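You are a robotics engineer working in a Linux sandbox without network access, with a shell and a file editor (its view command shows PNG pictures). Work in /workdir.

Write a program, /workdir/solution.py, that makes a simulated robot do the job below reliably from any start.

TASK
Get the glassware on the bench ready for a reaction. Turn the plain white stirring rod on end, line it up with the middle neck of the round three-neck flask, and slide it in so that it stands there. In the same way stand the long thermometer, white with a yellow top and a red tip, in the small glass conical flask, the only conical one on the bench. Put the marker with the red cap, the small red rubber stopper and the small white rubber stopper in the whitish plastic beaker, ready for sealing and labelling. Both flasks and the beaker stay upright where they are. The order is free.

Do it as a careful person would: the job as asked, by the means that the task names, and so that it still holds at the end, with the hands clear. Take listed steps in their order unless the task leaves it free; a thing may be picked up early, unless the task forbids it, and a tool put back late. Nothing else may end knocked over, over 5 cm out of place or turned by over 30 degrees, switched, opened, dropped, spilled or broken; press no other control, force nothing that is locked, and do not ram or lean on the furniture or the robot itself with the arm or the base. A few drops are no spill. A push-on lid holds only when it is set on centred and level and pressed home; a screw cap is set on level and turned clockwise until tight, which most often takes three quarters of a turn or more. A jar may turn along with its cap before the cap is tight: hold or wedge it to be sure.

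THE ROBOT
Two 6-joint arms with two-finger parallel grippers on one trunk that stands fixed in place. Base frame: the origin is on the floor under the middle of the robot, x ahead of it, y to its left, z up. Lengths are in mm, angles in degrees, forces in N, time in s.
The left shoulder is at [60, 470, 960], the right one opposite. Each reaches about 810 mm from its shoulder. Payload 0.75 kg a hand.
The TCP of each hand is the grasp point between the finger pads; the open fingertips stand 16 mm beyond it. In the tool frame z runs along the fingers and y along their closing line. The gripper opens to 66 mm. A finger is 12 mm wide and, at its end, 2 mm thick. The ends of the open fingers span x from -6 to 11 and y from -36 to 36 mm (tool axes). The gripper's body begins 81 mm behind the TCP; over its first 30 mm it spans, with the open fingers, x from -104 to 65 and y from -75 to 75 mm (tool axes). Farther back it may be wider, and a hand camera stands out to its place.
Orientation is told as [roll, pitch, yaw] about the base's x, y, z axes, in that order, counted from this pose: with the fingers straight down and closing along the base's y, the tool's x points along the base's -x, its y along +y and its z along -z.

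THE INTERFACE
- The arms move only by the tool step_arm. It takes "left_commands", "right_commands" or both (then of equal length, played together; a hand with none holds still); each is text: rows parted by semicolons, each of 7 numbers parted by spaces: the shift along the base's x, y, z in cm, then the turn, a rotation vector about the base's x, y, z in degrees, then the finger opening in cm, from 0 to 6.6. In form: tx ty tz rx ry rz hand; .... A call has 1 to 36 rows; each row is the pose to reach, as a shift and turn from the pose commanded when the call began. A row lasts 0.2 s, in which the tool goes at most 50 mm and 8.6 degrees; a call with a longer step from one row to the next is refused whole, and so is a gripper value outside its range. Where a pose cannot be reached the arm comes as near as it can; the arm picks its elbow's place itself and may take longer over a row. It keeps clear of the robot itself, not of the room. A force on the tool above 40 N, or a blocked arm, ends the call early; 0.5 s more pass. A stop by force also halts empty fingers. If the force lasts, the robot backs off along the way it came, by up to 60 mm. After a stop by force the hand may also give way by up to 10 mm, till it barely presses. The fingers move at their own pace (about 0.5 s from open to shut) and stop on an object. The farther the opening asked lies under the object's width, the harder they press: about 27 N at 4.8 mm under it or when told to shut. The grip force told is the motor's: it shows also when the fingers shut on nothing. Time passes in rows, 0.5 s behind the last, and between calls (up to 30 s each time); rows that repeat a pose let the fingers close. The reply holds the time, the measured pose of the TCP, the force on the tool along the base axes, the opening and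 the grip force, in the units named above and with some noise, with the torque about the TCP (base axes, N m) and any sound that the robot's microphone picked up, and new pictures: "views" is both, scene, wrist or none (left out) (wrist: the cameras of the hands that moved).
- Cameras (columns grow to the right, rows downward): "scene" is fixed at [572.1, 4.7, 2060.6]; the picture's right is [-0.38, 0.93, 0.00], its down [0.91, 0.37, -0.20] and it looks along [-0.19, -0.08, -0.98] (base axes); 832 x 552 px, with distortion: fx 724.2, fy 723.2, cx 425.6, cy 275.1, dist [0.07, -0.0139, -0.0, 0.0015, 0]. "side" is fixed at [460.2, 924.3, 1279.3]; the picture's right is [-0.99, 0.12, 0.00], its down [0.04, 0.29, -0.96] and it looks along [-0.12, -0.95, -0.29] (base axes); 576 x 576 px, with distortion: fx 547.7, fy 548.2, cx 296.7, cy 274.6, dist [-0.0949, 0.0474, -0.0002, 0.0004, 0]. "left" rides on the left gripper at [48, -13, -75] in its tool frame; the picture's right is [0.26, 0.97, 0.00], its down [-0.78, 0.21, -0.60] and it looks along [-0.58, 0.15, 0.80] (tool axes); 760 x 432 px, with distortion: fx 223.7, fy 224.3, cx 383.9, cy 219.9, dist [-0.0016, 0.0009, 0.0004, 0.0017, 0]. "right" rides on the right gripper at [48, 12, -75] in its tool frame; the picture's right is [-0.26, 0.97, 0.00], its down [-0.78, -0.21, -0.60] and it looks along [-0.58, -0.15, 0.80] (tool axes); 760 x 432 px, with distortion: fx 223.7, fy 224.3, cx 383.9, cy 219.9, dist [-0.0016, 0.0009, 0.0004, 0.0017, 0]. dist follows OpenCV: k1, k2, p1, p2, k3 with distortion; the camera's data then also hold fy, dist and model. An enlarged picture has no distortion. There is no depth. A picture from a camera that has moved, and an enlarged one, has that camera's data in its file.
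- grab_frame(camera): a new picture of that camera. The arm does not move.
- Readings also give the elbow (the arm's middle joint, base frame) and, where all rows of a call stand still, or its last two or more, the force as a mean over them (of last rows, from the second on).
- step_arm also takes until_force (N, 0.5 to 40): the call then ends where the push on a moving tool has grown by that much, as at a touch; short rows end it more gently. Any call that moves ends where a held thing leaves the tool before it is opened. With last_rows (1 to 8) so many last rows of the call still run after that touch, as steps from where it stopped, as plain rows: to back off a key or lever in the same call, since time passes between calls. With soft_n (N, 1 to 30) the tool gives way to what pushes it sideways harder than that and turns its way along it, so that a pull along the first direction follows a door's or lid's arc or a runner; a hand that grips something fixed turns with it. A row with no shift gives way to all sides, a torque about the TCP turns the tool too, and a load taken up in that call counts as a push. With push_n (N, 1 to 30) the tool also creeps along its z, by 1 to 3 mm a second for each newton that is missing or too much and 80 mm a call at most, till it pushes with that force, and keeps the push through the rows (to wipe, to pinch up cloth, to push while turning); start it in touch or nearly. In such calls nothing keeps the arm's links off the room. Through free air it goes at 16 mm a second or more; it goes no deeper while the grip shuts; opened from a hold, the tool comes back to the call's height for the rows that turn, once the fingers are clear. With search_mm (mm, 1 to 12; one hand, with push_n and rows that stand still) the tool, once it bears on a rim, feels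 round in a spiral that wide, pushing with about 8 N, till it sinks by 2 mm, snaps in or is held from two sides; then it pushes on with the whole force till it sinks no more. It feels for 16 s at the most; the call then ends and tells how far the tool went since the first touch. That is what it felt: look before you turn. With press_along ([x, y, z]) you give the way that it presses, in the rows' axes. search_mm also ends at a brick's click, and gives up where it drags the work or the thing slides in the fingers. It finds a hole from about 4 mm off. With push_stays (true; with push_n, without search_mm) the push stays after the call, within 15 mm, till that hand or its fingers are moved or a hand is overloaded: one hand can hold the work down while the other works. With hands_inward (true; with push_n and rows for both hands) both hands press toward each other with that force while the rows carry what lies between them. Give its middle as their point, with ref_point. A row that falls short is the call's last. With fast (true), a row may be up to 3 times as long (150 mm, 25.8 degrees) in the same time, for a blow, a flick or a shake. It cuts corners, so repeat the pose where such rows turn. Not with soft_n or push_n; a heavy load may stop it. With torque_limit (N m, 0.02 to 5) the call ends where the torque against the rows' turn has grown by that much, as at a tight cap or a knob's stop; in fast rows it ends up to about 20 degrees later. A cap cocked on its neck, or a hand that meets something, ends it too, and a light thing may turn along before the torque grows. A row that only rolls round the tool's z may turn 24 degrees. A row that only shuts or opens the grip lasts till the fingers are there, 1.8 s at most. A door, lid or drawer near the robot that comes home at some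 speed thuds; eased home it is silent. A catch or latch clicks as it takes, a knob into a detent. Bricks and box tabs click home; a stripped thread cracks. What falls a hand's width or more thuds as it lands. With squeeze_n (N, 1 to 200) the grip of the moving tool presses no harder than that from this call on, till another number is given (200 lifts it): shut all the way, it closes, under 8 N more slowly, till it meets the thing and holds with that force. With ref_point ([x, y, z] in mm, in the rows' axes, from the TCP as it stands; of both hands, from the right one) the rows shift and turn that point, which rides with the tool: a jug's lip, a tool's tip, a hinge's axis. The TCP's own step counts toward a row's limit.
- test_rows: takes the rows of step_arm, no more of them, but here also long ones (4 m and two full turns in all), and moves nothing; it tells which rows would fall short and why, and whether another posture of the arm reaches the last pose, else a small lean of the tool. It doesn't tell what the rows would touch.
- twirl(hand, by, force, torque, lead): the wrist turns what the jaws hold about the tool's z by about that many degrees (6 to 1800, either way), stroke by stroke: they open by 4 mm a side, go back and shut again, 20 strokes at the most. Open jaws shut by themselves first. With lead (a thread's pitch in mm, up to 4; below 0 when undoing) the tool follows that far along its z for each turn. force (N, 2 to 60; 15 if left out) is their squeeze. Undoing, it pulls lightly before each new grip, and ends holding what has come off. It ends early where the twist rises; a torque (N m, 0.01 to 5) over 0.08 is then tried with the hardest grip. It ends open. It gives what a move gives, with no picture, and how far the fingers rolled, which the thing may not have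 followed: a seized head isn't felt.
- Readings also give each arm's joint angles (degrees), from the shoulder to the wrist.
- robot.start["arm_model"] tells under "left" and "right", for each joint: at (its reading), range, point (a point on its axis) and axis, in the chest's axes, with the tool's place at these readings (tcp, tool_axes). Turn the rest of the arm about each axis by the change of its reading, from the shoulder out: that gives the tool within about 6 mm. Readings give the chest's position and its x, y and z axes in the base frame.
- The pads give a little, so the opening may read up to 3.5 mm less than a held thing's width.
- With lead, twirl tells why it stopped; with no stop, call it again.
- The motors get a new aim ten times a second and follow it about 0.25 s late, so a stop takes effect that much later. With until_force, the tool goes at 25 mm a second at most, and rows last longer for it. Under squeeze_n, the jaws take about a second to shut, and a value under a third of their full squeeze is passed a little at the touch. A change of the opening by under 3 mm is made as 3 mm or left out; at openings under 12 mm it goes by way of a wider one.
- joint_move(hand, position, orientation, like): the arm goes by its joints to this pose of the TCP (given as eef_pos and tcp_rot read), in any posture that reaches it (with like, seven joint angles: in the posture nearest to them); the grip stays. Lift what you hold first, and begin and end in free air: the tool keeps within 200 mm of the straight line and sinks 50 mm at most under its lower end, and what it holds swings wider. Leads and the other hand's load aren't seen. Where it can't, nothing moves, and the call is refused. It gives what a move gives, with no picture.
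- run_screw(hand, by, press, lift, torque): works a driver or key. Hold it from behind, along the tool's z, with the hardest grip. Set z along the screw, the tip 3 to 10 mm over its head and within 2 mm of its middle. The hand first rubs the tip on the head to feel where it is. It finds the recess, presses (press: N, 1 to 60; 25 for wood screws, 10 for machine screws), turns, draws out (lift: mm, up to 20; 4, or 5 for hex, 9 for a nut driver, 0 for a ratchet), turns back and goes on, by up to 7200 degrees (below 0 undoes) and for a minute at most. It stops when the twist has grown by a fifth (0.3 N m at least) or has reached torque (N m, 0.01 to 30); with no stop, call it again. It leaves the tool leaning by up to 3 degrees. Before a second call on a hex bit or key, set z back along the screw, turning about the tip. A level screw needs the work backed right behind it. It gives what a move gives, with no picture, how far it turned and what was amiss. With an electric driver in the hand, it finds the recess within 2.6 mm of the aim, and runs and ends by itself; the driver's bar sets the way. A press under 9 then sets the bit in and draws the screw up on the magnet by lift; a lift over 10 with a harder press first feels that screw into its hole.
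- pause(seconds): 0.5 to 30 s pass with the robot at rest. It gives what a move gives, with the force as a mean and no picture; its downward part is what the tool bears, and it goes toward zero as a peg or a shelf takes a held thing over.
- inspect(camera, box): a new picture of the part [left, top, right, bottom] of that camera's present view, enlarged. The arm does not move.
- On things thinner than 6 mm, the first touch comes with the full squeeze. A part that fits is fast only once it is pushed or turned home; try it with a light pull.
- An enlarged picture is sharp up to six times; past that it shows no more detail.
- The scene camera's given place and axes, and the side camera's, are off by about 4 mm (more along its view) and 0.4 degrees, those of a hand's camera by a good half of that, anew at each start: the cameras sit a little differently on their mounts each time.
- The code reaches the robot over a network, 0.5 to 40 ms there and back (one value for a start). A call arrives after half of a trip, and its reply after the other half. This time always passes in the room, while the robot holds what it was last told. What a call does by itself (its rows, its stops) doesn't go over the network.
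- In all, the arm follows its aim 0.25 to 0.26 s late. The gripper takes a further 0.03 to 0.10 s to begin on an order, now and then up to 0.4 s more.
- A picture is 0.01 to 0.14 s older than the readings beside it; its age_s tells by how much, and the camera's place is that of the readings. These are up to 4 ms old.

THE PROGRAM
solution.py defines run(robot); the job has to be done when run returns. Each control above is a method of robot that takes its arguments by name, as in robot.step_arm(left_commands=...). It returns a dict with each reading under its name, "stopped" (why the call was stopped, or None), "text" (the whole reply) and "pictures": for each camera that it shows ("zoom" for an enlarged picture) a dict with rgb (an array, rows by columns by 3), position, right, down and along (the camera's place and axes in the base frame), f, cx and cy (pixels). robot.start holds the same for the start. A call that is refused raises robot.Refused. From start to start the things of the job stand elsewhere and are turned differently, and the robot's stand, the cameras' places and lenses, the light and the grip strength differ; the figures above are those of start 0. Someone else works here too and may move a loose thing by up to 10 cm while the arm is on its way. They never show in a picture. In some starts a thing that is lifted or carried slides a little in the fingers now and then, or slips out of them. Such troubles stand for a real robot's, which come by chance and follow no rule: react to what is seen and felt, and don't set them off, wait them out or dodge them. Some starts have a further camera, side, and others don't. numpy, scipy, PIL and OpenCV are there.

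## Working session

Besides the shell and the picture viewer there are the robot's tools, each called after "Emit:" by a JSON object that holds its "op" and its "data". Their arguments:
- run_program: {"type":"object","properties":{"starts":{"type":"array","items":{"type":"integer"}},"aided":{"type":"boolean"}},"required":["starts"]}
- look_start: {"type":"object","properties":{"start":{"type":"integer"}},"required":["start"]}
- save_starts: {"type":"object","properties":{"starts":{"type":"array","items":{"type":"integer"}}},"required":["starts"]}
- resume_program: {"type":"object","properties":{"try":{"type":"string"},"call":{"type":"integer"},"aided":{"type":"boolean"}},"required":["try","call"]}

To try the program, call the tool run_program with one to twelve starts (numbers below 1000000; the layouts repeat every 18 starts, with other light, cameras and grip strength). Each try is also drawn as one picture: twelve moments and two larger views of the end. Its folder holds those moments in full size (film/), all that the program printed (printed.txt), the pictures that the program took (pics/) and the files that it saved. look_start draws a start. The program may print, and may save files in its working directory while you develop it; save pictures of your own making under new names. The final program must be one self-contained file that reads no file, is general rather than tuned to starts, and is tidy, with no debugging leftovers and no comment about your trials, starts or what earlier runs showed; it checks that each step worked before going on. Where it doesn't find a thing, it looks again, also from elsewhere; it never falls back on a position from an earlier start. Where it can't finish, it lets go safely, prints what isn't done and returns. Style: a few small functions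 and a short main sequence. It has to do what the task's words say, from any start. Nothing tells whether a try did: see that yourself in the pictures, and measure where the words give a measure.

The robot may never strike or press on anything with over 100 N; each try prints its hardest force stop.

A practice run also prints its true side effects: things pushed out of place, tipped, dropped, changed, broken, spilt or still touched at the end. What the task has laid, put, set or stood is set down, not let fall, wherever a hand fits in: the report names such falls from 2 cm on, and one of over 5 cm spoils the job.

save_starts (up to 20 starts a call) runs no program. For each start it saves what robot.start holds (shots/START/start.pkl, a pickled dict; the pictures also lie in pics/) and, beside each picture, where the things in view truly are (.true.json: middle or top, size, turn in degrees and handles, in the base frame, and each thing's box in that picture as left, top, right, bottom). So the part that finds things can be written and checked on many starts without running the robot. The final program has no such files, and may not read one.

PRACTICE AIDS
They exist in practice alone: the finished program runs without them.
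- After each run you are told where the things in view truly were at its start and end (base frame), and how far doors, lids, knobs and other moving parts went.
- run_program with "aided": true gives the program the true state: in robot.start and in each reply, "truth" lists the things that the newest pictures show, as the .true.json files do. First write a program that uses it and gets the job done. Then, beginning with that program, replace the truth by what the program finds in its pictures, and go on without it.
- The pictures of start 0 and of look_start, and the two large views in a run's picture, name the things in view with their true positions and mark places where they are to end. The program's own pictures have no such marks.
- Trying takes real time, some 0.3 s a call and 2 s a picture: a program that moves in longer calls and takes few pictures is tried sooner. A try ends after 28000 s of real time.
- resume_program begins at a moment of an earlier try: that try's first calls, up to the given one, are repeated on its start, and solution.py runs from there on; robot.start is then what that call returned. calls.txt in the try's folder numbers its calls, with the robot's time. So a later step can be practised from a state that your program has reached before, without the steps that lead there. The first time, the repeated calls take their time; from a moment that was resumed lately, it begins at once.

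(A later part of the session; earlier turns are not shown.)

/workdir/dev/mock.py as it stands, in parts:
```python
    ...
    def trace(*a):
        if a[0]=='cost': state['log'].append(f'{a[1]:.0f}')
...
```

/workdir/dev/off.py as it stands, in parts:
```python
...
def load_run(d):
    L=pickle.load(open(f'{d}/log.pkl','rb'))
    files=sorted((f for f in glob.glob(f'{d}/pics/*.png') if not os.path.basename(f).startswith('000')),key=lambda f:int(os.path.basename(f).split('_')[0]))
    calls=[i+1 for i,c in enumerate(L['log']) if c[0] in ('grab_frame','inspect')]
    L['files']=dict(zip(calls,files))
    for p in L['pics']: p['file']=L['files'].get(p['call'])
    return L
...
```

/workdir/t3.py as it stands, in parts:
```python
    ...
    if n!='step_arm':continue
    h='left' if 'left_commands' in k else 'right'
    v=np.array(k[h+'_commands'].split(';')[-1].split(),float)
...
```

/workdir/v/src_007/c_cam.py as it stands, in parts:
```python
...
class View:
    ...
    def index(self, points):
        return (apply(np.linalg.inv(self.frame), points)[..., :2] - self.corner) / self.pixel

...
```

```bash
cd /workdir && cat src/h_look.py src/i_steps.py src/z_main.py dev/footer.py dev/off.py
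```

```text
# ---------------------------------------------------------------- looking

def survey(cell, things, arm=None, doubt=0.0):
    """Note the places of those things that the scene camera, or a hand's, sees on the bench; returns them."""
    area = around(cell.lens(arm)['pose'][:3, 3], 330) if arm else WORK_AREA
    view, unseen = View(cell.tiles(arm), level(BENCH + 5), area, 0.7), list(things)
    for thing in things:
        find = {Vessel: find_vessels, Stopper: find_stoppers, Stick: find_sticks}[type(thing)]
        matches = find(view, thing, cell.posts(without=unseen, clutter=False))
        score, place = best((score + 0.2 * cell.expects(thing, place), place) for score, place in matches)
        trace('survey', thing.name, score, np.ravel(place))
        if score > thing.sure - doubt:
            cell.found[thing] = place
            cell.lifted.discard(thing)
            unseen.remove(thing)
    return [thing for thing in things if thing not in unseen]


def locate(cell, *wanted):
    """Find anew all that is still to be used; what is wanted now is also looked for with the hands' cameras."""
    loose = [thing for thing in JOB[::-1] if thing not in cell.placed | cell.held()]
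    vessels = [vessel for vessel in VESSELS if any(thing.vessel is vessel for thing in set(JOB) - cell.placed)]
    seen = survey(cell, vessels + list(BYSTANDERS) + loose)
    missing = [thing for thing in wanted if thing not in seen]
    if missing:
        for arm in cell.lookouts():
            seen += survey(cell, missing, arm)
            missing = [thing for thing in wanted if thing not in seen]
            if not missing:
                return go_home(cell)
        if survey(cell, missing, doubt=0.12) != missing:
            raise Trouble(f'the {missing[0].name} is nowhere to be seen')


def look_before_taking(cell, arm, thing, ends):
    """The thing's ends as the hovering hand's own camera sees them."""
    middle = ends.mean(axis=0)
    if isinstance(thing, Stick):
        view = View([cell.picture(arm)], level(middle[2]), around(middle, thing.length / 2 + 50))
        score, seen = fit_stick(view, thing, ends, 15, 8, np.arange(-4, 4.1, 0.5))
    else:
        picture = cell.close_up(middle + list(product((-35, 35), (-35, 35), [0])), arm)
        view = View([picture], level(middle[2]), around(middle, 40), 0.35)
        score, seen = best(fit_stopper(view, thing, np.r_[middle[:2], BENCH], 12))
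    trace('hover', thing.name, score, np.ravel(seen - ends))
    if score < 0.7 * thing.sure:
        raise Trouble(f'the {thing.name} is no longer where it was')
    return seen


def still_there(cell, vessel, arm):
    """Whether the scene camera or a hand's sees a vessel where it was found, or it has been found there twice."""
    mouth = cell.found[vessel]
    corners = [mouth + offset for offset in product((-70, 70), (-70, 70), (-vessel.height, 0))]
    for camera in (None, arm):
        view = View([cell.close_up(corners, camera)], level(mouth[2]), around(mouth, 110))
        score, seen = best(match for match in find_vessels(view, vessel) if cell.expects(vessel, match[1]))
        trace('there', vessel.name, score, seen is not None and seen - mouth)
        if score > 0.6 * vessel.sure:
            return True
    cell.doubted.append(mouth)
    return any(np.linalg.norm(mouth - earlier) < 3 for earlier in cell.doubted[:-1])


def watch(cell, watcher, stick, ends, normal, pivot):
    """Score and ends of a stick that a hand's camera sees near given ends, in the plane through them with a normal."""
    along = unit(ends[1] - ends[0])
    frame = pose(ends[0], np.array([along, np.cross(normal, along), normal]).T)
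    area = (-60, stick.length + 60, -90, 90)
    picture = cell.close_up(apply(frame, list(product(area[:2], area[2:], [0]))), watcher)
    view = View([picture], frame, area)
    _, ends = fit_stick(view, stick, ends, 30, 10, np.arange(-24, 24.1, 1), pivot)
    return fit_stick(view, stick, ends, 5, 2, np.arange(-0.8, 0.9, 0.2))


def look_at_held(cell, arm):
    """The ends of the held stick in the tool frame, as the free hand sees them."""
    T, stick = arm.pose, arm.thing
    score, ends = watch(cell, cell.other(arm), stick, apply(T, arm.held), T[:3, 1], apply(T, 10 * UP))
    trace('held', stick.name, score, np.ravel(in_hand(T, ends) - arm.held))
    return in_hand(T, ends) if score > 0.25 else arm.held


def look_at_standing(cell, watcher, stick):
    """Whether a hand's camera sees a stick stand in its vessel."""
    normal = unit((cell.found[stick.vessel] - cell.lens(watcher)['pose'][:3, 3]) * [1, 1, 0])
    ends = berth(cell, stick) + np.outer([0, stick.length], UP)
    score, seen = watch(cell, watcher, stick, ends, normal, cell.found[stick.vessel])
    trace('standing', stick.name, score, np.ravel(seen - ends))
    return score > 0.1
# ---------------------------------------------------------------- the steps

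def go_home(cell):
    """Rise out of whatever each hand is in or beside, and clear the scene camera's view."""
    for arm in sorted(cell.arms, key=lambda arm: arm.holding):
        for _ in range(5):
            spheres = arm.spheres(arm.q)
            if min(room_to_posts(spheres, cell.posts()), (spheres[:, 2] - spheres[:, 3]).min() - BENCH - 20) < 8:
                arm.slide(shifted(arm.pose, 35 * UP), 6)
        if not arm.holding:
            arm.opening = OPEN
        cell.travel(arm, arm.home)


def approach(cell, thing):
    """Hover over a thing until the hand's camera bears out how it lies; returns the arm, its grip and the ends."""
    for _ in range(3):
        arm, T, ends = (plan_stick_grip if isinstance(thing, Stick) else plan_stopper_grip)(cell, thing)
        cell.travel(cell.other(arm), cell.other(arm).home)
        cell.travel(arm, arm.ik(backed(T, HOVER)))
        seen = cell.found[thing] = look_before_taking(cell, arm, thing, ends)
        shift = (seen - ends).mean(axis=0)
        if np.linalg.norm(shift) < 6 and unit(seen[1] - seen[0]) @ unit(ends[1] - ends[0]) > 0.97:
            return arm, shifted(T, shift), seen
    raise Trouble(f'it is unclear how the {thing.name} lies')


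def take(cell, thing):
    """Pinch a thing that lies on the bench and lift it; returns the arm that holds it."""
    arm, T, seen = approach(cell, thing)
    arm.opening = 2 * (thing.radius + PLAY)
    arm.slide(backed(T, 30))
    arm.settle(backed(T, 20))
    arm.slide(T, 4)
    trace('down', arm.pose[:3, 3] - T[:3, 3])
    arm.grip(0)
    trace('width', arm.width, arm.pose[:3, 3] - T[:3, 3])
    if not 3 < arm.width < 2 * thing.radius + 3:
        arm.grip(2 * (thing.radius + PLAY))
        raise Trouble(f'the fingers have missed the {thing.name}')
    del cell.found[thing]
    cell.lifted.add(thing)
    arm.thing, arm.held, arm.source = thing, in_hand(arm.pose, seen), arm.pose
    arm.slide(backed(T, HOVER))
    return arm


def put_back(cell, arm):
    """Lay the held thing down where it was taken."""
    above = backed(arm.source, HOVER)
    cell.travel(arm, arm.ik(above, slack=8))
    arm.settle(above, 3)
    arm.slide(shifted(arm.source, 2 * UP), 4)
    arm.grip(2 * (arm.thing.radius + PLAY))
    go_home(cell)


def put_in_beaker(cell, arm):
    """Let the held stopper go inside the beaker's rim; False if the beaker has been moved."""
    stopper = arm.thing
    T, = cheapest(dropping_poses(cell, arm, stopper), 'there is no way into the beaker')
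    above = backed(T, 60)
    cell.travel(arm, arm.ik(above))
    if not still_there(cell, BEAKER, arm):
        return False
    arm.settle(backed(T, 45), 1.5)
    arm.slide(T, 5)
    trace('drop', apply(arm.pose, arm.held[0]) - cell.found[BEAKER], arm.pose[:3, 3] - T[:3, 3], arm.width)
    arm.grip(2 * stopper.radius + 6)
    arm.slide(above)
    trace('look', cell.picture(arm)['cx'])
    go_home(cell)
    if survey(cell, [stopper]):
        raise Trouble(f'the {stopper.name} has landed beside the beaker')
    return True


def line_up(cell, arm, yaw):
    """Hang the held stick plumb just over its berth, until the free hand sees that it lies still in the fingers."""
    stick, tip = arm.thing, berth(cell, arm.thing, 15)
    for turn_number in range(4):
        before, arm.held = arm.held, look_at_held(cell, arm)
        if turn_number and np.abs(arm.held - before).max() < 3:
            break
        if standing_cost(cell, arm, stick, arm.held, yaw) == np.inf:
            raise Trouble(f'the {stick.name} has slid too far in the fingers')
        arm.slide(upright(arm.held, yaw, tip), 5)
    arm.settle(upright(arm.held, yaw, tip), 1.0, arm.held[0])


def lower(cell, arm, yaw):
    """Slide the held stick down into its vessel, stage by stage, until it is at its berth or rests on something."""
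    stick = arm.thing
    for tip in np.linspace(berth(cell, stick, -12), berth(cell, stick), 5):
        T = upright(arm.held, yaw, tip)
        trace('truth', cell.picture()['cx'], 'tip', apply(arm.pose, arm.held[0]) - cell.found[stick.vessel])
        arm.slide(T, 3.5)
        error = apply(arm.pose, arm.held[0]) - tip
        trace('lower', error)
        if error[2] > 6:
            if tip[2] + error[2] > BENCH + 40:
                raise Trouble(f'the {stick.name} does not go into the {stick.vessel.name}')
            return
        if tip[2] > BENCH + 40 and np.linalg.norm(error[:2]) > 2.5:
            arm.settle(shifted(T, error[2] * UP), 2.0, arm.held[0], tries=2)


def stand_in_vessel(cell, arm):
    """Turn the held stick on end and stand it in its vessel; False if that has been moved."""
    stick, watcher = arm.thing, cell.other(arm)
    yaw, = cheapest(standing_yaws(cell, arm, stick, arm.held), f'there is no way into the {stick.vessel.name}')
    cell.travel(arm, arm.ik(upright(arm.held, yaw, berth(cell, stick, HOVER))))
    cell.travel(watcher, plan_watching(cell, arm, stick))
    cell.take_bearings(watcher)
    if not still_there(cell, stick.vessel, watcher):
        return False
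    try:
        line_up(cell, arm, yaw)
        lower(cell, arm, yaw)
    except Trouble:
        if arm.holding:
            raise
    trace('truth', cell.picture()['cx'], 'tip', apply(arm.pose, arm.held[0]) - cell.found[stick.vessel])
    arm.grip(2 * (stick.radius + PLAY))
    arm.slide(shifted(arm.pose, -(30 + stick.length / 4) * unit(arm.pose[:3, 2] * [1, 1, 0])), 6)
    if not look_at_standing(cell, watcher, stick):
        raise Trouble(f'the {stick.name} does not stand in the {stick.vessel.name}')
    go_home(cell)
    return True
# ---------------------------------------------------------------- the job

def prepare(cell):
    for arm in cell.arms:
        arm.anchor()
    go_home(cell)
    pictures = cell.calibrate()
    cell.clutter = find_bottles(pictures + [cell.picture()])


def transfer(cell, thing):
    locate(cell, thing, thing.vessel)
    arm = take(cell, thing)
    put = stand_in_vessel if isinstance(thing, Stick) else put_in_beaker
    while not put(cell, arm):
        go_home(cell)
        locate(cell, thing.vessel)
    cell.placed.add(thing)


def let_go(cell):
    """Park both hands, empty."""
    go_home(cell)
    for arm in cell.arms:
        if arm.holding:
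            put_back(cell, arm)


def succeeds(step, cell, *arguments):
    try:
        step(cell, *arguments)
    except (Trouble, cell.robot.Refused) as trouble:
        print(f'Trouble: {trouble}.')
        trace('TROUBLE', trouble)
        return False
    return True


def persist(step, cell, *arguments):
    """Try a step up to three times, clearing up after each failure."""
    for _ in range(3):
        if succeeds(step, cell, *arguments):
            return True
        any(succeeds(let_go, cell) for _ in range(3))
    return False


def run(robot):
    cv2.setNumThreads(1)
    cell = Cell(robot)
    if persist(prepare, cell):
        for last_round, thing in product((False, True), JOB):
            in_the_way = thing is MARKER and not cell.placed >= {RED_STOPPER, WHITE_STOPPER}
            if thing not in cell.placed and (last_round or not in_the_way):
                persist(transfer, cell, thing)
    for thing in JOB:
        if thing not in cell.placed:
            print(f'Not done: the {thing.name} is not in the {thing.vessel.name}.')


import pickle as _pk, os as _os, time as _time
np.set_printoptions(suppress=True, linewidth=220, precision=2)
_LOG = []
_TR = []
def trace(*a):
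    _TR.append(' '.join(str(round(float(x), 2) if isinstance(x, (float, np.floating)) else x) for x in (f'[{len(_LOG)}]',) + a))
    with open('trace.txt', 'a') as f: f.write(_TR[-1] + '\n')
class _Rec:
    def __init__(s, robot): s.robot = robot; s.start = robot.start; s.Refused = robot.Refused
    def __getattr__(s, n):
        def f(**k):
            t = _time.time()
            r = getattr(s.robot, n)(**k)
            _LOG.append((n, k, dict({a: b for a, b in r.items() if a != 'pictures'}, real=_time.time() - t, wall=t)))
            return r
        return f
_PICS = []
_picture = Cell.picture
def _pic(self, arm=None, box=None):
    p = _picture(self, arm, box)
    import sys
    names = [sys._getframe(i).f_code.co_name for i in (1, 2, 3)]
    _PICS.append(dict({k: v for k, v in p.items() if k != 'rgb'}, call=len(_LOG), cam=arm.name if arm else 'scene', zoom=box is not None, by=names,
                      arms={a.name: dict(q=a.q, pose=a.pose, opening=a.opening, width=a.width, mount=a.mount) for a in self.arms},
                      found={k.name: v for k, v in self.found.items()}))
    return p
Cell.picture = _pic
_run = run
def run(robot):
    t = _time.time()
    try: _run(_Rec(robot))
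    finally:
        trace('real', _time.time() - t, 'cpu', _time.process_time())
        _pk.dump(dict(log=_LOG, pics=_PICS, start={a: b for a, b in robot.start.items() if a != 'pictures'}), open('log.pkl', 'wb'))
"""offline helpers"""
import pickle, sys, json, glob, os
import numpy as np, cv2
from PIL import Image
sys.path.insert(0,'/workdir')
np.set_printoptions(suppress=True, linewidth=200, precision=2)
def load_src(parts=None):
    g={'trace':lambda *a:None}
    files=sorted(glob.glob('/workdir/src/*.py'))
    for f in files:
        if parts is None or os.path.basename(f)[0] in parts: exec(compile(open(f).read(),f,'exec'),g)
    return g
def load_run(d):
    L=pickle.load(open(f'{d}/log.pkl','rb'))
    files=sorted((f for f in glob.glob(f'{d}/pics/*.png') if not os.path.basename(f).startswith('000')),key=lambda f:int(os.path.basename(f).split('_')[0]))
    calls=[i+1 for i,c in enumerate(L['log']) if c[0] in ('grab_frame','inspect')]
    L['files']=dict(zip(calls,files))
    for p in L['pics']: p['file']=L['files'].get(p['call'])
    return L
def rgb(p):
    if 'rgb' not in p: p['rgb']=np.array(Image.open(p['file']).convert('RGB'))
    return p
def save(a,f): Image.fromarray(np.clip(a,0,255).astype(np.uint8)).save(f)
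def tiles_of(L):
    ts=[rgb(p) for p in L['pics'] if p['cam']=='scene' and p['by'][0]=='tiles']
    first=[t for i,t in enumerate(ts) if t['call']-ts[0]['call']==i]
    return first
NAMES={'plastic beaker':'BEAKER','clean three-neck flask':'ROUND_FLASK','conical flask':'CONICAL_FLASK','red septum':'RED_STOPPER','white septum':'WHITE_STOPPER','red marker':'MARKER','white stirring rod':'ROD','lab thermometer':'THERMOMETER'}
def truth_places(g,truth):
    out={}
    for t in truth:
        if t['name'] not in NAMES: continue
        k=g[NAMES[t['name']]]; c=np.array(t['centre'])
        if isinstance(k,g['Stick']):
            d=g['rot']('z',t['yaw'])@([-1,0,0] if k is g['THERMOMETER'] else [0,1,0]); c[2]=880+k.radius+(k is g['THERMOMETER'])
            out[k]=np.array([c+d*k.length/2,c-d*k.length/2])
        elif isinstance(k,g['Stopper']): out[k]=k.rests[0]+np.r_[c[:2],880]
        else: out[k]=np.r_[c[:2],880+k.height]
    return out
def datasets(*pre):
    for d in sorted(d for p in pre or ('005','006') for d in glob.glob(f'/workdir/runs/{p}*')):
        L=load_run(d); yield os.path.basename(d)[4:],tiles_of(L),L['start']['truth']
```

```bash
cd /workdir && ls runs/008_start206 runs/008_start206/film && grep -v "settle\|travel\|survey\|lower\|truth" runs/008_start206/trace.txt | cut -c1-170 | head -120
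```

```text
runs/008_start206:
calls.txt
film
film.png
log.pkl
pics
printed.txt
solution.py
trace.txt

runs/008_start206/film:
00_0s.png
01_47s.png
02_93s.png
03_130s.png
04_214s.png
05_317s.png
06_379s.png
07_480s.png
08_624s.png
09_638s.png
10_720s.png
11_811s.png
[46] calibrated 14 0.41 [ 2.17 -0.64 15.83  0.11  0.27 -0.08  0.21 -0.09  0.31  0.45  1.52 -1.22  1.07  2.55  1.34  0.24  0.12  0.05 -0.35  0.24 -0.35  2.26  0.48  1.86 -
[47] bottle 2.98 [630. 444. 890.]
[53] cost 23.82
[56] hover red stopper 1.11 [0.7  0.35 0.   0.7  0.35 0.  ]
[63] down [ 0.13 -0.69  3.13]
[64] width 19.0 [ 0.35 -0.95  3.22]
[65] cost 15.73
[67] there plastic beaker 0.83 [ 0.4 -0.2  0. ]
[71] drop [ 1.22  6.77 -0.31] [ 0.72 -0.15  0.04] 19.2
[74] look 383.9
[88] cost 9.0
[91] hover white stopper 1.18 [0.   0.35 0.   0.   0.35 0.  ]
[96] down [ 0.53 -0.49  1.72]
[97] width 19.6 [ 0.5  -0.97  1.72]
[98] cost 9.0
[100] there plastic beaker 0.94 [ 0.4 -0.2  0. ]
[102] drop [ 0.42 -8.04  0.37] [ 0.04 -0.75  0.63] 19.6
[105] look 383.9
[119] cost 6.25
[122] hover marker 0.77 [0.27 0.81 0.   0.27 0.81 0.  ]
[128] down [-0.29  0.89  0.95]
[129] width 10.6 [0.15 1.3  1.51]
[130] cost 3.13
[132] cost 6.48
[134] bearings 40 [-0.08 -0.1  -0.45] [ 0.03  0.05 -0.15]
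[135] there plastic beaker 0.87 [ 0.4 -0.2  0. ]
[136] held marker 0.89 [-1.06 -0.   -2.33 -1.48 -0.   -1.17]
[138] held marker 0.92 [3.19 0.   1.78 3.19 0.   1.78]
[140] held marker 0.92 [ 0. -0.  0.  0. -0.  0.]
[154] standing marker 0.34 [  0.08   0.02 -11.3   -8.26  -2.25 -11.61]
[163] cost 16.44
[166] hover stirring rod 0.81 [-0.58  0.16  0.   -0.58  0.16  0.  ]
[172] down [1.33 0.84 3.4 ]
[173] width 0.0 [2.27 0.97 6.81]
[174] TROUBLE the fingers have missed the stirring rod
[183] cost 36.95
[186] hover stirring rod 0.78 [ -4.32 -10.01   0.    -2.6  -10.49   0.  ]
[186] cost 42.11
[187] hover stirring rod 0.79 [ 1.6   0.17  0.   -0.12  0.65  0.  ]
[193] down [ 1.28 -0.22  2.65]
[194] width 0.0 [ 2.46 -1.12  6.04]
[195] TROUBLE the fingers have missed the stirring rod
[204] cost 52.26
[207] hover stirring rod 0.79 [0.6  2.32 0.   0.6  2.32 0.  ]
[211] down [ 0.12 -1.31  2.16]
[212] width 6.0 [ 0.41 -1.19  1.8 ]
[214] TROUBLE the left arm was stopped: stopped in row 3 (left hand): the held thing left the tool; the commanded pose is now the measured one
[225] cost 2.25
[228] hover thermometer 0.73 [ 0.72 -1.87  0.    0.55  0.74  0.  ]
[231] down [-0.1  -0.59 -0.05]
[232] width 9.6 [-0.51  0.24 -0.04]
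[233] cost 1.0
[235] cost 12.49
[237] bearings 36 [-0.12  0.14 -0.49] [ 0.01  0.07 -0.1 ]
[238] there conical flask 0.97 [-0.2 -0.2  0. ]
[239] held thermometer 0.57 [-5.34  0.   -0.3  -5.33  0.    3.89]
[241] held thermometer 0.72 [ 4.16  0.    0.32  4.13 -0.   -3.87]
[243] held thermometer 0.73 [-0.    0.    0.08  0.    0.    1.12]
[259] standing thermometer 0.55 [ -0.19  -0.07  -3.78 -13.86  -5.34  -4.13]
[268] cost 60.73
[271] hover stirring rod 0.78 [0.84 2.88 0.   0.84 2.88 0.  ]
[279] down [ 1.05 -0.18  2.17]
[280] width 0.0 [ 1.44 -0.58  6.12]
[281] TROUBLE the fingers have missed the stirring rod
[292] cost 67.85
[295] hover stirring rod 0.79 [-3.14 -2.99  0.    0.35 -3.76  0.  ]
[298] down [-1.08 -0.86  2.54]
[299] width 0.0 [-0.33 -0.34  5.3 ]
[300] TROUBLE the fingers have missed the stirring rod
[309] cost 58.54
[312] hover stirring rod 0.77 [-0.42  3.1   0.    1.35  2.83  0.  ]
[316] down [-0.43 -1.1   2.22]
[317] width 6.2 [-0.13 -1.26  2.29]
[318] cost 11.33
[321] TROUBLE the left arm was stopped: stopped in row 10 (left hand): the held thing left the tool; the commanded pose is now the measured one
[323] real 3675.86 cpu 136.08
```

```bash
cd /workdir && cat > t35.py <<'EOF'
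import sys
from dev.off import *
L=load_run('runs/008_start206')
from scipy.spatial.transform import Rotation
for i,(n,k,r) in enumerate(L['log'],1):
    if i in (166,171,172,173,187,193,194,207,211,212,213,214,271,279,280,295,298,299,312,316,317):
        t=[x for x in r.get('truth',[]) if x['name']=='white stirring rod']
        print(i,n,np.array(r['left_eef_pos']),np.array(r['left_tcp_rot']),r['left_grip_width'],np.array(r['left_wrist_force']),[(np.array(x['centre']),x['yaw']) for x in t])
for t in L['start']['truth']:
    if t['centre'][0]<760: print(t['name'],np.array(t['centre']),t.get('size'),t.get('yaw'))
for p in L['pics']:
    if p['by'][0]=='look_before_taking': print(p['call'],p['file'])
EOF
python3 t35.py
```

```text
Traceback (most recent call last):
  File "/workdir/t35.py", line 8, in <module>
    print(i,n,np.array(r['left_eef_pos']),np.array(r['left_tcp_rot']),r['left_grip_width'],np.array(r['left_wrist_force']),[(np.array(x['centre']),x['yaw']) for x in t])
                       ~^^^^^^^^^^^^^^^^
KeyError: 'left_eef_pos'
```

```bash
cd /workdir && python3 - <<'EOF'
from dev.off import *
L=load_run('runs/008_start206')
for i in (165,166,172): print(i,L['log'][i-1][0],list(L['log'][i-1][2].keys()))
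EOF
sed -i "s/if i in (166,171/if 'left_eef_pos' in r and i in (166,171/" t35.py; python3 t35.py
```

```text
165 step_arm ['stopped', 'text', 'time', 'left_eef_pos', 'left_tcp_rot', 'left_wrist_force', 'left_torque', 'left_grip_width', 'left_gripper_force', 'left_joint angles', 'left_elbow', 'right_eef_pos', 'right_tcp_rot', 'right_wrist_force', 'right_torque', 'right_grip_width', 'right_gripper_force', 'right_joint angles', 'right_elbow', "left joints allow a turn about the tool's z of", 'chest position', 'chest axes', 'truth', 'real', 'wall']
166 grab_frame ['stopped', 'text', 'taken', 'truth', 'real', 'wall']
172 step_arm ['stopped', 'text', 'time', 'left_eef_pos', 'left_tcp_rot', 'left_wrist_force', 'left_torque', 'left_grip_width', 'left_gripper_force', 'left_joint angles', 'left_elbow', 'right_eef_pos', 'right_tcp_rot', 'right_wrist_force', 'right_torque', 'right_grip_width', 'right_gripper_force', 'right_joint angles', 'right_elbow', "left joints allow a turn about the tool's z of", 'chest position', 'chest axes', 'truth', 'real', 'wall']
171 step_arm [534.5 188.6 920.4] [  18.1  -10.1 -109.8] 26.4 [-0.3 -1.2 -2.1] [(array([560., 252., 884.]), -16.0)]
172 step_arm [537.5 187.  904.5] [  18.3   -9.8 -109.7] 26.4 [-10.1   5.5  -3.7] [(array([560., 252., 884.]), -16.0)]
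173 step_arm [538.6 186.7 907.2] [  18.7   -9.7 -109.8] 0.0 [-2.2  2.4 -0.4] [(array([585., 245., 884.]), -16.0)]
193 step_arm [567.3 176.3 903.7] [  18.4   -9.7 -116.4] 26.0 [-12.5   6.6  -3.7] [(array([589., 244., 884.]), -16.0)]
194 step_arm [568.6 175.4 907.2] [  18.9   -9.8 -116.4] 0.0 [ 2.6 -2.1  0.5] [(array([598., 241., 884.]), 165.0)]
211 step_arm [608.  293.7 902.3] [-17.7  -9.2  76.6] 26.0 [ 3.9 -2.5  1. ] [(array([598., 241., 884.]), 165.0)]
212 step_arm [608.3 293.6 902.2] [-17.9  -9.3  76.6] 6.0 [ 5.  -1.1  0.7] [(array([599., 240., 884.]), 165.0)]
213 step_arm [607.7 293.5 907.5] [-18.   -9.2  76.7] 0.0 [-1.2 -0.7  0.1] [(array([599., 240., 884.]), -17.0)]
214 joint_move [607.8 293.5 907.6] [-18.   -9.2  76.7] 0.0 [ 2.4 -1.6  0.5] [(array([599., 240., 884.]), -17.0)]
279 step_arm [612.2 294.8 902.3] [-18.1  -9.2  82. ] 25.6 [-2.9  0.6 -0.9] [(array([599., 240., 884.]), -17.0)]
280 step_arm [612.7 294.6 906.1] [-18.4  -9.1  82. ] 0.0 [ 6.3 -3.7  2.4] [(array([608., 238., 884.]), 167.0)]
298 step_arm [613.6 292.9 902.2] [-17.5  -8.9  86.2] 26.2 [ 1. -1.  2.] [(array([608., 238., 884.]), 167.0)]
299 step_arm [613.9 293.3 904.8] [-18.1  -8.9  86.4] 0.0 [11.2 -4.6  1.7] [(array([616., 237., 884.]), 171.0)]
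316 step_arm [619.  293.5 902.4] [-17.8  -9.   82.8] 26.0 [-13.3   5.3  -3.5] [(array([616., 237., 884.]), 171.0)]
317 step_arm [619.8 293.3 902.4] [-17.9  -9.   82.8] 6.2 [ 5.5 -2.1  0.2] [(array([616., 237., 884.]), 171.0)]
red septum [446.  33. 887.] [21.0, 21.0, 15.0] -156.0
plastic beaker [418. -38. 927.] [68.0, 65.0, 94.0] -24.0
white septum [374.  90. 887.] [21.0, 21.0, 15.0] -124.0
red marker [ 435. -171.  887.] [14.0, 118.0, 14.0] -64.0
white stirring rod [560. 252. 884.] [8.0, 205.0, 8.0] -16.0
clean three-neck flask [570.  90. 943.] [102.0, 102.0, 127.0] -90.0
lab thermometer [ 453. -291.  885.] [300.0, 11.0, 11.0] -176.0
conical flask [ 554. -103.  942.] [71.0, 71.0, 123.0] 180.0
bench cleaner bottle trigger [ 640.  501. 1060.] None None
bench cleaner bottle [640. 470. 992.] [99.0, 52.0, 225.0] -90.0
sponge [ 650. -520.  896.] None None
122 runs/008_start206/pics/149_right.png
166 runs/008_start206/pics/196_left.png
186 runs/008_start206/pics/218_left.png
187 runs/008_start206/pics/219_left.png
207 runs/008_start206/pics/241_left.png
228 runs/008_start206/pics/264_right.png
271 runs/008_start206/pics/309_left.png
295 runs/008_start206/pics/334_left.png
312 runs/008_start206/pics/352_left.png
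```

```bash
cd /workdir && cat > t36.py <<'EOF'
import sys,re
from dev.off import *
from scipy.spatial.transform import Rotation
for d in sorted(d for p in sys.argv[1:] for d in glob.glob(f'runs/{p}*')):
    L=pickle.load(open(d+'/log.pkl','rb')); T=open(d+'/trace.txt').read().split('\n')
    name=cost=None
    for j,l in enumerate(T):
        if '] cost' in l: cost=l.split()[-1]
        if '] hover' in l: name=l.split()[2]+l.split()[3][:3]; c=cost
        if '] width' in l:
            i=int(l[1:l.index(']')]); r=L['log'][i-1][2]; a='left' if 'left_commands' in L['log'][i-1][1] else 'right'
            R=Rotation.from_euler('xyz',r[a+'_tcp_rot'],degrees=True).as_matrix()@np.diag([-1,1,-1])
            lean=np.degrees(np.arcsin(R[2,1])); tilt=np.degrees(np.arcsin(R[2,0]))
            nxt=[x for x in T[j+1:] if '] hover' in x or 'TROUBLE' in x][:1]
            z=lambda s: s[s.rindex('[')+1:-1].split()[2]
            if 'sto' not in name: print(d[5:8],d[-3:],name[:6],a[0],'cost',c,f'lean {lean:.0f} tilt {tilt:.0f}','down',z(T[j-1]),'shut',z(l),'w',l.split()[2],'TROUBLE' if nxt and 'TROUBLE' in nxt[0] else '')
EOF
python3 t36.py 007 008 | sort -k3,3 -s; cat dev/mock.py
```

```text
007 201 marker r cost 4.93 lean 3 tilt 31 down 0.02 shut -0.09 w 12.5 
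007 202 marker r cost 3.91 lean -0 tilt 26 down 0.13 shut 0.48 w 10.8 
007 203 marker r cost 3.2 lean 2 tilt 28 down -0.5 shut -0.5 w 12.4 
007 204 marker r cost 15.09 lean 15 tilt 29 down 0.48 shut 0.38 w 12.0 
007 205 marker r cost 3.23 lean 2 tilt 30 down -0.04 shut 0.03 w 10.7 
007 206 marker r cost 6.25 lean 3 tilt 21 down 0.32 shut 0.77 w 10.8 
007 207 marker r cost 3.2 lean 1 tilt 28 down -0.38 shut -0.69 w 10.6 
007 208 marker r cost 3.45 lean 1 tilt 30 down -0.48 shut -0.21 w 10.9 
007 209 marker r cost 3.2 lean 2 tilt 28 down 0.66 shut 0.66 w 12.4 
008 200 marker r cost 9.88 lean -4 tilt 39 down 0.85 shut 0.52 w 10.8 
008 206 marker r cost 6.25 lean 2 tilt 21 down 0.95 shut 1.51 w 10.6 
008 207 marker r cost 3.2 lean 1 tilt 29 down -0.06 shut 0.67 w 10.6 
008 208 marker r cost 3.47 lean 1 tilt 30 down 0.74 shut 1.2 w 10.9 
008 209 marker r cost 3.2 lean 2 tilt 27 down -0.14 shut 0.13 w 12.6 
008 210 marker r cost 5.28 lean -4 tilt 30 down 0.6 shut 0.91 w 12.2 
008 211 marker r cost 6.91 lean -1 tilt 31 down 0.82 shut 0.82 w 12.3 
008 212 marker r cost 3.2 lean -1 tilt 31 down -0.91 shut -0.91 w 12.5 
008 213 marker r cost 3.2 lean -1 tilt 30 down -0.33 shut -0.33 w 10.8 
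008 214 marker r cost 3.2 lean 2 tilt 30 down -0.62 shut -0.95 w 10.9 
007 200 stirri l cost 2.25 lean -1 tilt 11 down -0.12 shut 0.03 w 6.1 
007 201 stirri l cost 2.36 lean 3 tilt 9 down 1.72 shut 1.77 w 6.2 
007 202 stirri l cost 2.25 lean 1 tilt 14 down 0.66 shut 0.8 w 6.1 
007 203 stirri l cost 2.25 lean -2 tilt 9 down -0.91 shut -0.24 w 6.2 
007 204 stirri l cost 2.25 lean -0 tilt 12 down 0.23 shut 0.24 w 6.0 
007 205 stirri l cost 2.25 lean -2 tilt 8 down -0.32 shut -0.32 w 6.4 
007 206 stirri l cost 16.32 lean 18 tilt -10 down 1.82 shut 1.86 w 6.0 TROUBLE
007 206 stirri l cost 6.16 lean -0 tilt 22 down -0.11 shut 0. w 6.4 
007 207 stirri l cost 2.25 lean 1 tilt 9 down -0.3 shut -0.3 w 6.2 
007 208 stirri l cost 2.25 lean 0 tilt 6 down 0.51 shut 0.51 w 6.2 
007 209 stirri l cost 6.97 lean 8 tilt 18 down 0.54 shut 0.97 w 6.5 
008 200 stirri l cost 2.25 lean -1 tilt 11 down 0.9 shut 1.05 w 6.1 
008 206 stirri l cost 16.44 lean 18 tilt -10 down 3.4 shut 6.81 w 0.0 TROUBLE
008 206 stirri l cost 42.11 lean 19 tilt -10 down 2.65 shut 6.04 w 0.0 TROUBLE
008 206 stirri l cost 52.26 lean -18 tilt -9 down 2.16 shut 1.8 w 6.0 TROUBLE
008 206 stirri l cost 60.73 lean -18 tilt -9 down 2.17 shut 6.12 w 0.0 TROUBLE
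008 206 stirri l cost 67.85 lean -18 tilt -9 down 2.54 shut 5.3 w 0.0 TROUBLE
008 206 stirri l cost 58.54 lean -18 tilt -9 down 2.22 shut 2.29 w 6.2 TROUBLE
008 207 stirri l cost 2.25 lean 1 tilt 9 down -0.3 shut -0.3 w 6.2 
008 208 stirri l cost 2.25 lean 0 tilt 6 down 1.74 shut 1.74 w 6.2 
008 209 stirri l cost 6.95 lean 9 tilt 18 down 1.06 shut 1.06 w 6.5 
008 210 stirri l cost 2.25 lean -1 tilt 9 down -0.45 shut -0.45 w 6.1 
008 211 stirri l cost 2.25 lean 5 tilt 15 down 0.25 shut 0.71 w 6.3 
008 212 stirri l cost 4.75 lean -0 tilt -2 down 0.73 shut 1.21 w 5.9 
008 213 stirri l cost 16.14 lean -14 tilt -10 down 2.92 shut 2.82 w 6.1 
008 214 stirri l cost 6.98 lean 9 tilt 21 down -0.03 shut -0.03 w 6.2 
007 200 thermo r cost 1.92 lean -3 tilt -1 down -0.03 shut -0.03 w 9.4 TROUBLE
007 200 thermo r cost 1.92 lean -2 tilt -1 down -0.86 shut -0.86 w 9.4 
007 201 thermo r cost 2.25 lean -1 tilt -1 down 0.63 shut 0.17 w 9.8 
007 202 thermo r cost 2.25 lean 1 tilt -4 down 0.19 shut 0.19 w 9.5 
007 203 thermo r cost 4.25 lean 3 tilt 9 down -0.79 shut -0.05 w 9.6 
007 204 thermo r cost 2.25 lean 0 tilt 1 down -0.27 shut 0.42 w 9.6 
007 205 thermo r cost 2.25 lean 2 tilt -2 down 0.42 shut 0.42 w 9.6 
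007 206 thermo r cost 2.25 lean 2 tilt 1 down -0.56 shut -0.56 w 9.6 
007 207 thermo r cost 2.25 lean 1 tilt 2 down -0.81 shut -0.81 w 9.5 
007 208 thermo r cost 2.25 lean 0 tilt 0 down -0.04 shut -0.04 w 9.6 
007 209 thermo r cost 7.57 lean 5 tilt 12 down 0.64 shut 0.64 w 9.7 
008 200 thermo r cost 1.92 lean -3 tilt -1 down 1.35 shut 1.35 w 9.4 
008 206 thermo r cost 2.25 lean 1 tilt 1 down -0.05 shut -0.04 w 9.6 
008 207 thermo r cost 3.24 lean 1 tilt 2 down 1.24 shut 1.24 w 9.5 
008 208 thermo r cost 2.25 lean -0 tilt 0 down 0.64 shut 0.64 w 9.6 
008 209 thermo r cost 7.55 lean 5 tilt 2 down 1.01 shut 1.1 w 9.7 
008 210 thermo r cost 2.25 lean 4 tilt -3 down -0.63 shut -0.63 w 9.6 
008 211 thermo r cost 2.25 lean 1 tilt 0 down -0.42 shut 0.04 w 9.6 
008 212 thermo r cost 2.25 lean 1 tilt 0 down -0.28 shut -0.76 w 9.6 
008 213 thermo r cost 2.25 lean 0 tilt -0 down 0.22 shut -0.23 w 9.5 
008 214 thermo r cost 2.27 lean 0 tilt -1 down -0.11 shut -0.11 w 9.5 
"""kinematic dry run: python3 -m dev.mock first last [shake]"""
from dev.off import *
import time
g=load_src(); globals().update(g)
def clutter(o):
    x,y=o[:2]; P=[('cork',x,y-90,45,22),('tall',x+90,y-270,38,95),('small',x+100,y-370,32,76),('watch',x+80,y+260,40,11)]
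    P+=[('bottle',x+70,y+380+d,26,225) for d in (-24,-12,0,12,24)]+[('cond',x+76,y-22+d,16,35) for d in range(-90,91,15)]
    P+=[('sponge',x+80+d,y-610,32,32) for d in (-20,0,20)]+[('rack',x+160+3000,0,3000,160),('stand',x+290+3000,0,3000,600)]
    return [(n,(a,b,r,BENCH+h)) for n,a,b,r,h in P]
def one(s,seed):
    rng=np.random.default_rng(seed*100+s)
    start=pickle.load(open(f'shots/{s}/start.pkl','rb'))
    pl=truth_places(g,[t for f in glob.glob(f'shots/{s}/pics/*.true.json') for t in json.load(open(f))['things']])
    off=np.r_[rng.uniform(-7,7,2),0]*(seed>0); pl={k:v+off for k,v in pl.items()}
    C=clutter(pl[ROUND_FLASK]); moved=''
    if seed:
        for _ in range(200):
            k=(JOB+VESSELS[1:])[rng.integers(7 if seed<50 else 2)]; p=pl[k]+rot('z',rng.uniform(0,360))@[rng.uniform(40,100),0,0]
            if isinstance(k,Stopper): p=k.rests[max(0,rng.integers(-15,32))]+np.r_[p[0,:2],BENCH]
            sp=k.spheres(p) if k in JOB else np.array([[*p[:2],885,36]])
            others=[c for _,c in C]+[q for t in pl if t is not k for q in t.posts(pl[t])]
            if room_to_posts(sp,others)>(15 if seed<50 else 3) and p.reshape(-1,3)[:,0].mean()>pl[ROUND_FLASK][0]-240: pl[k]=p; moved=k.name; break
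    state=dict(t=0,worst={},stage='',log=[],rows=(0,0))
    class Robot:
        Refused=KeyError
        def __init__(r): r.start=start
        def joint_move(r,**k): return dict(start)
    cells=[]
    oi=Cell.__init__
    def follow(arm,path):
        cell=cells[0]; state['t']+=0.2*(len(path)+5)+.5
        Ts=[arm.fk(a) for a in [arm.aim(arm.q)]+[arm.aim(q,w) for q,w in zip(path,np.clip(np.diff([arm.q,*path],axis=0)/0.06,-1,1))]]
        state['rows']=np.max([state['rows']]+[gap(a,b) for a,b in zip(Ts,Ts[1:])],axis=0)
        fn=sys._getframe(1).f_code.co_name; other=cell.other(arm); body=other.spheres(other.q)
        obs={}
        for n,c in C: obs.setdefault(n,[]).append(c)
        cur=state.get('thing')
        for t in pl:
            if t in cell.placed:
                if isinstance(t,Stick): obs[t.name]=[(*pl[t.vessel][:2],t.length/5,BENCH+t.length)]
            elif fn=='travel' and t not in cell.lifted or (t is not cur and t is not getattr(cur,'vessel',0)): obs[t.name]=t.posts(pl[t])
        for q in path:
            sp=arm.spheres(q)
            r={n:room_to_posts(sp,p) for n,p in obs.items()}; r['arm']=room_between(sp,body)
            if fn=='travel': r['bench']=(sp[:,2]-sp[:,3]).min()-BENCH
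            n=min(r,key=r.get); key=(state['stage'],fn)
            if r[n]<state['worst'].get(key,(999,))[0]: state['worst'][key]=(r[n],n)
        arm.read=path[-1]-arm.offsets
        if arm.opening: arm.width=arm.opening
    def grip(arm,o): arm.opening=o; arm.width=o or 2*state['thing'].radius-2; state['t']+=1.5
    def survey(cell,things,arm=None,doubt=0):
        seen=[t for t in things if t in pl and t not in cell.lifted]
        for t in seen: cell.found[t]=pl[t]
        cell.found[BYSTANDERS[0]]=pl[ROUND_FLASK]+[0,-90,0]
        return seen
    def calibrate(cell):
        cells.append(cell); state['stage']='cal'; list(cell.lookouts()); return []
    ot=g['take']
    def take(cell,thing):
        state.update(thing=thing,stage=thing.name[:4]); state['log'].append('|'); return ot(cell,thing)
    def trace(*a):
        if a[0]=='cost': state['log'].append(f'{a[1]:.0f}')
    G=dict(g); g.update(trace=trace,survey=survey,take=take,look_before_taking=lambda c,a,t,p:p,still_there=lambda *a:True,look_at_held=lambda c,a:a.held,look_at_standing=lambda *a:True,
      find_bottles=lambda p:[(*(pl[ROUND_FLASK][:2]+[70,352]),45,BENCH+230)])
    Cell.__init__=lambda c,r:(oi(c,r),cells.append(c))[0]; Arm.follow=follow; Arm.grip=grip; Cell.calibrate=calibrate; Cell.picture=lambda *a:dict(cx=0); Cell.take_bearings=lambda *a:0
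    t=time.process_time(); fails=[]; g['print']=lambda m:fails.append(m)
    if seed>=50: g['transfer']=lambda c,th,f=g['transfer']:f(c,th) if isinstance(th,Stopper) else c.placed.add(th)
    g['run'](Robot())
    if fails: print('FAIL',s,seed,fails[0],{k.name[:5]:np.reshape(v,(-1,3)).mean(0)[:2].round().tolist() for k,v in pl.items() if k not in JOB[2:]},[(v[0]-v[1]).round() for k,v in pl.items() if k in JOB[:2]])
    pass; g.update(G); Cell.__init__=oi
    print(s,seed,moved[:5],' '.join(state['log']),f"t{state['t']:.0f} cpu{time.process_time()-t:.0f}",state['rows'].round(),[f'{k[0]}.{k[1][:2]} {v[1][:6]} {v[0]:.0f}' for k,v in state['worst'].items() if v[0]<(20 if k[1]=='travel' else 8)],flush=True)
if __name__=='__main__':
    for seed in map(int,sys.argv[3:] or [0]):
        for s in range(int(sys.argv[1]),int(sys.argv[2])+1): one(s,seed)
```

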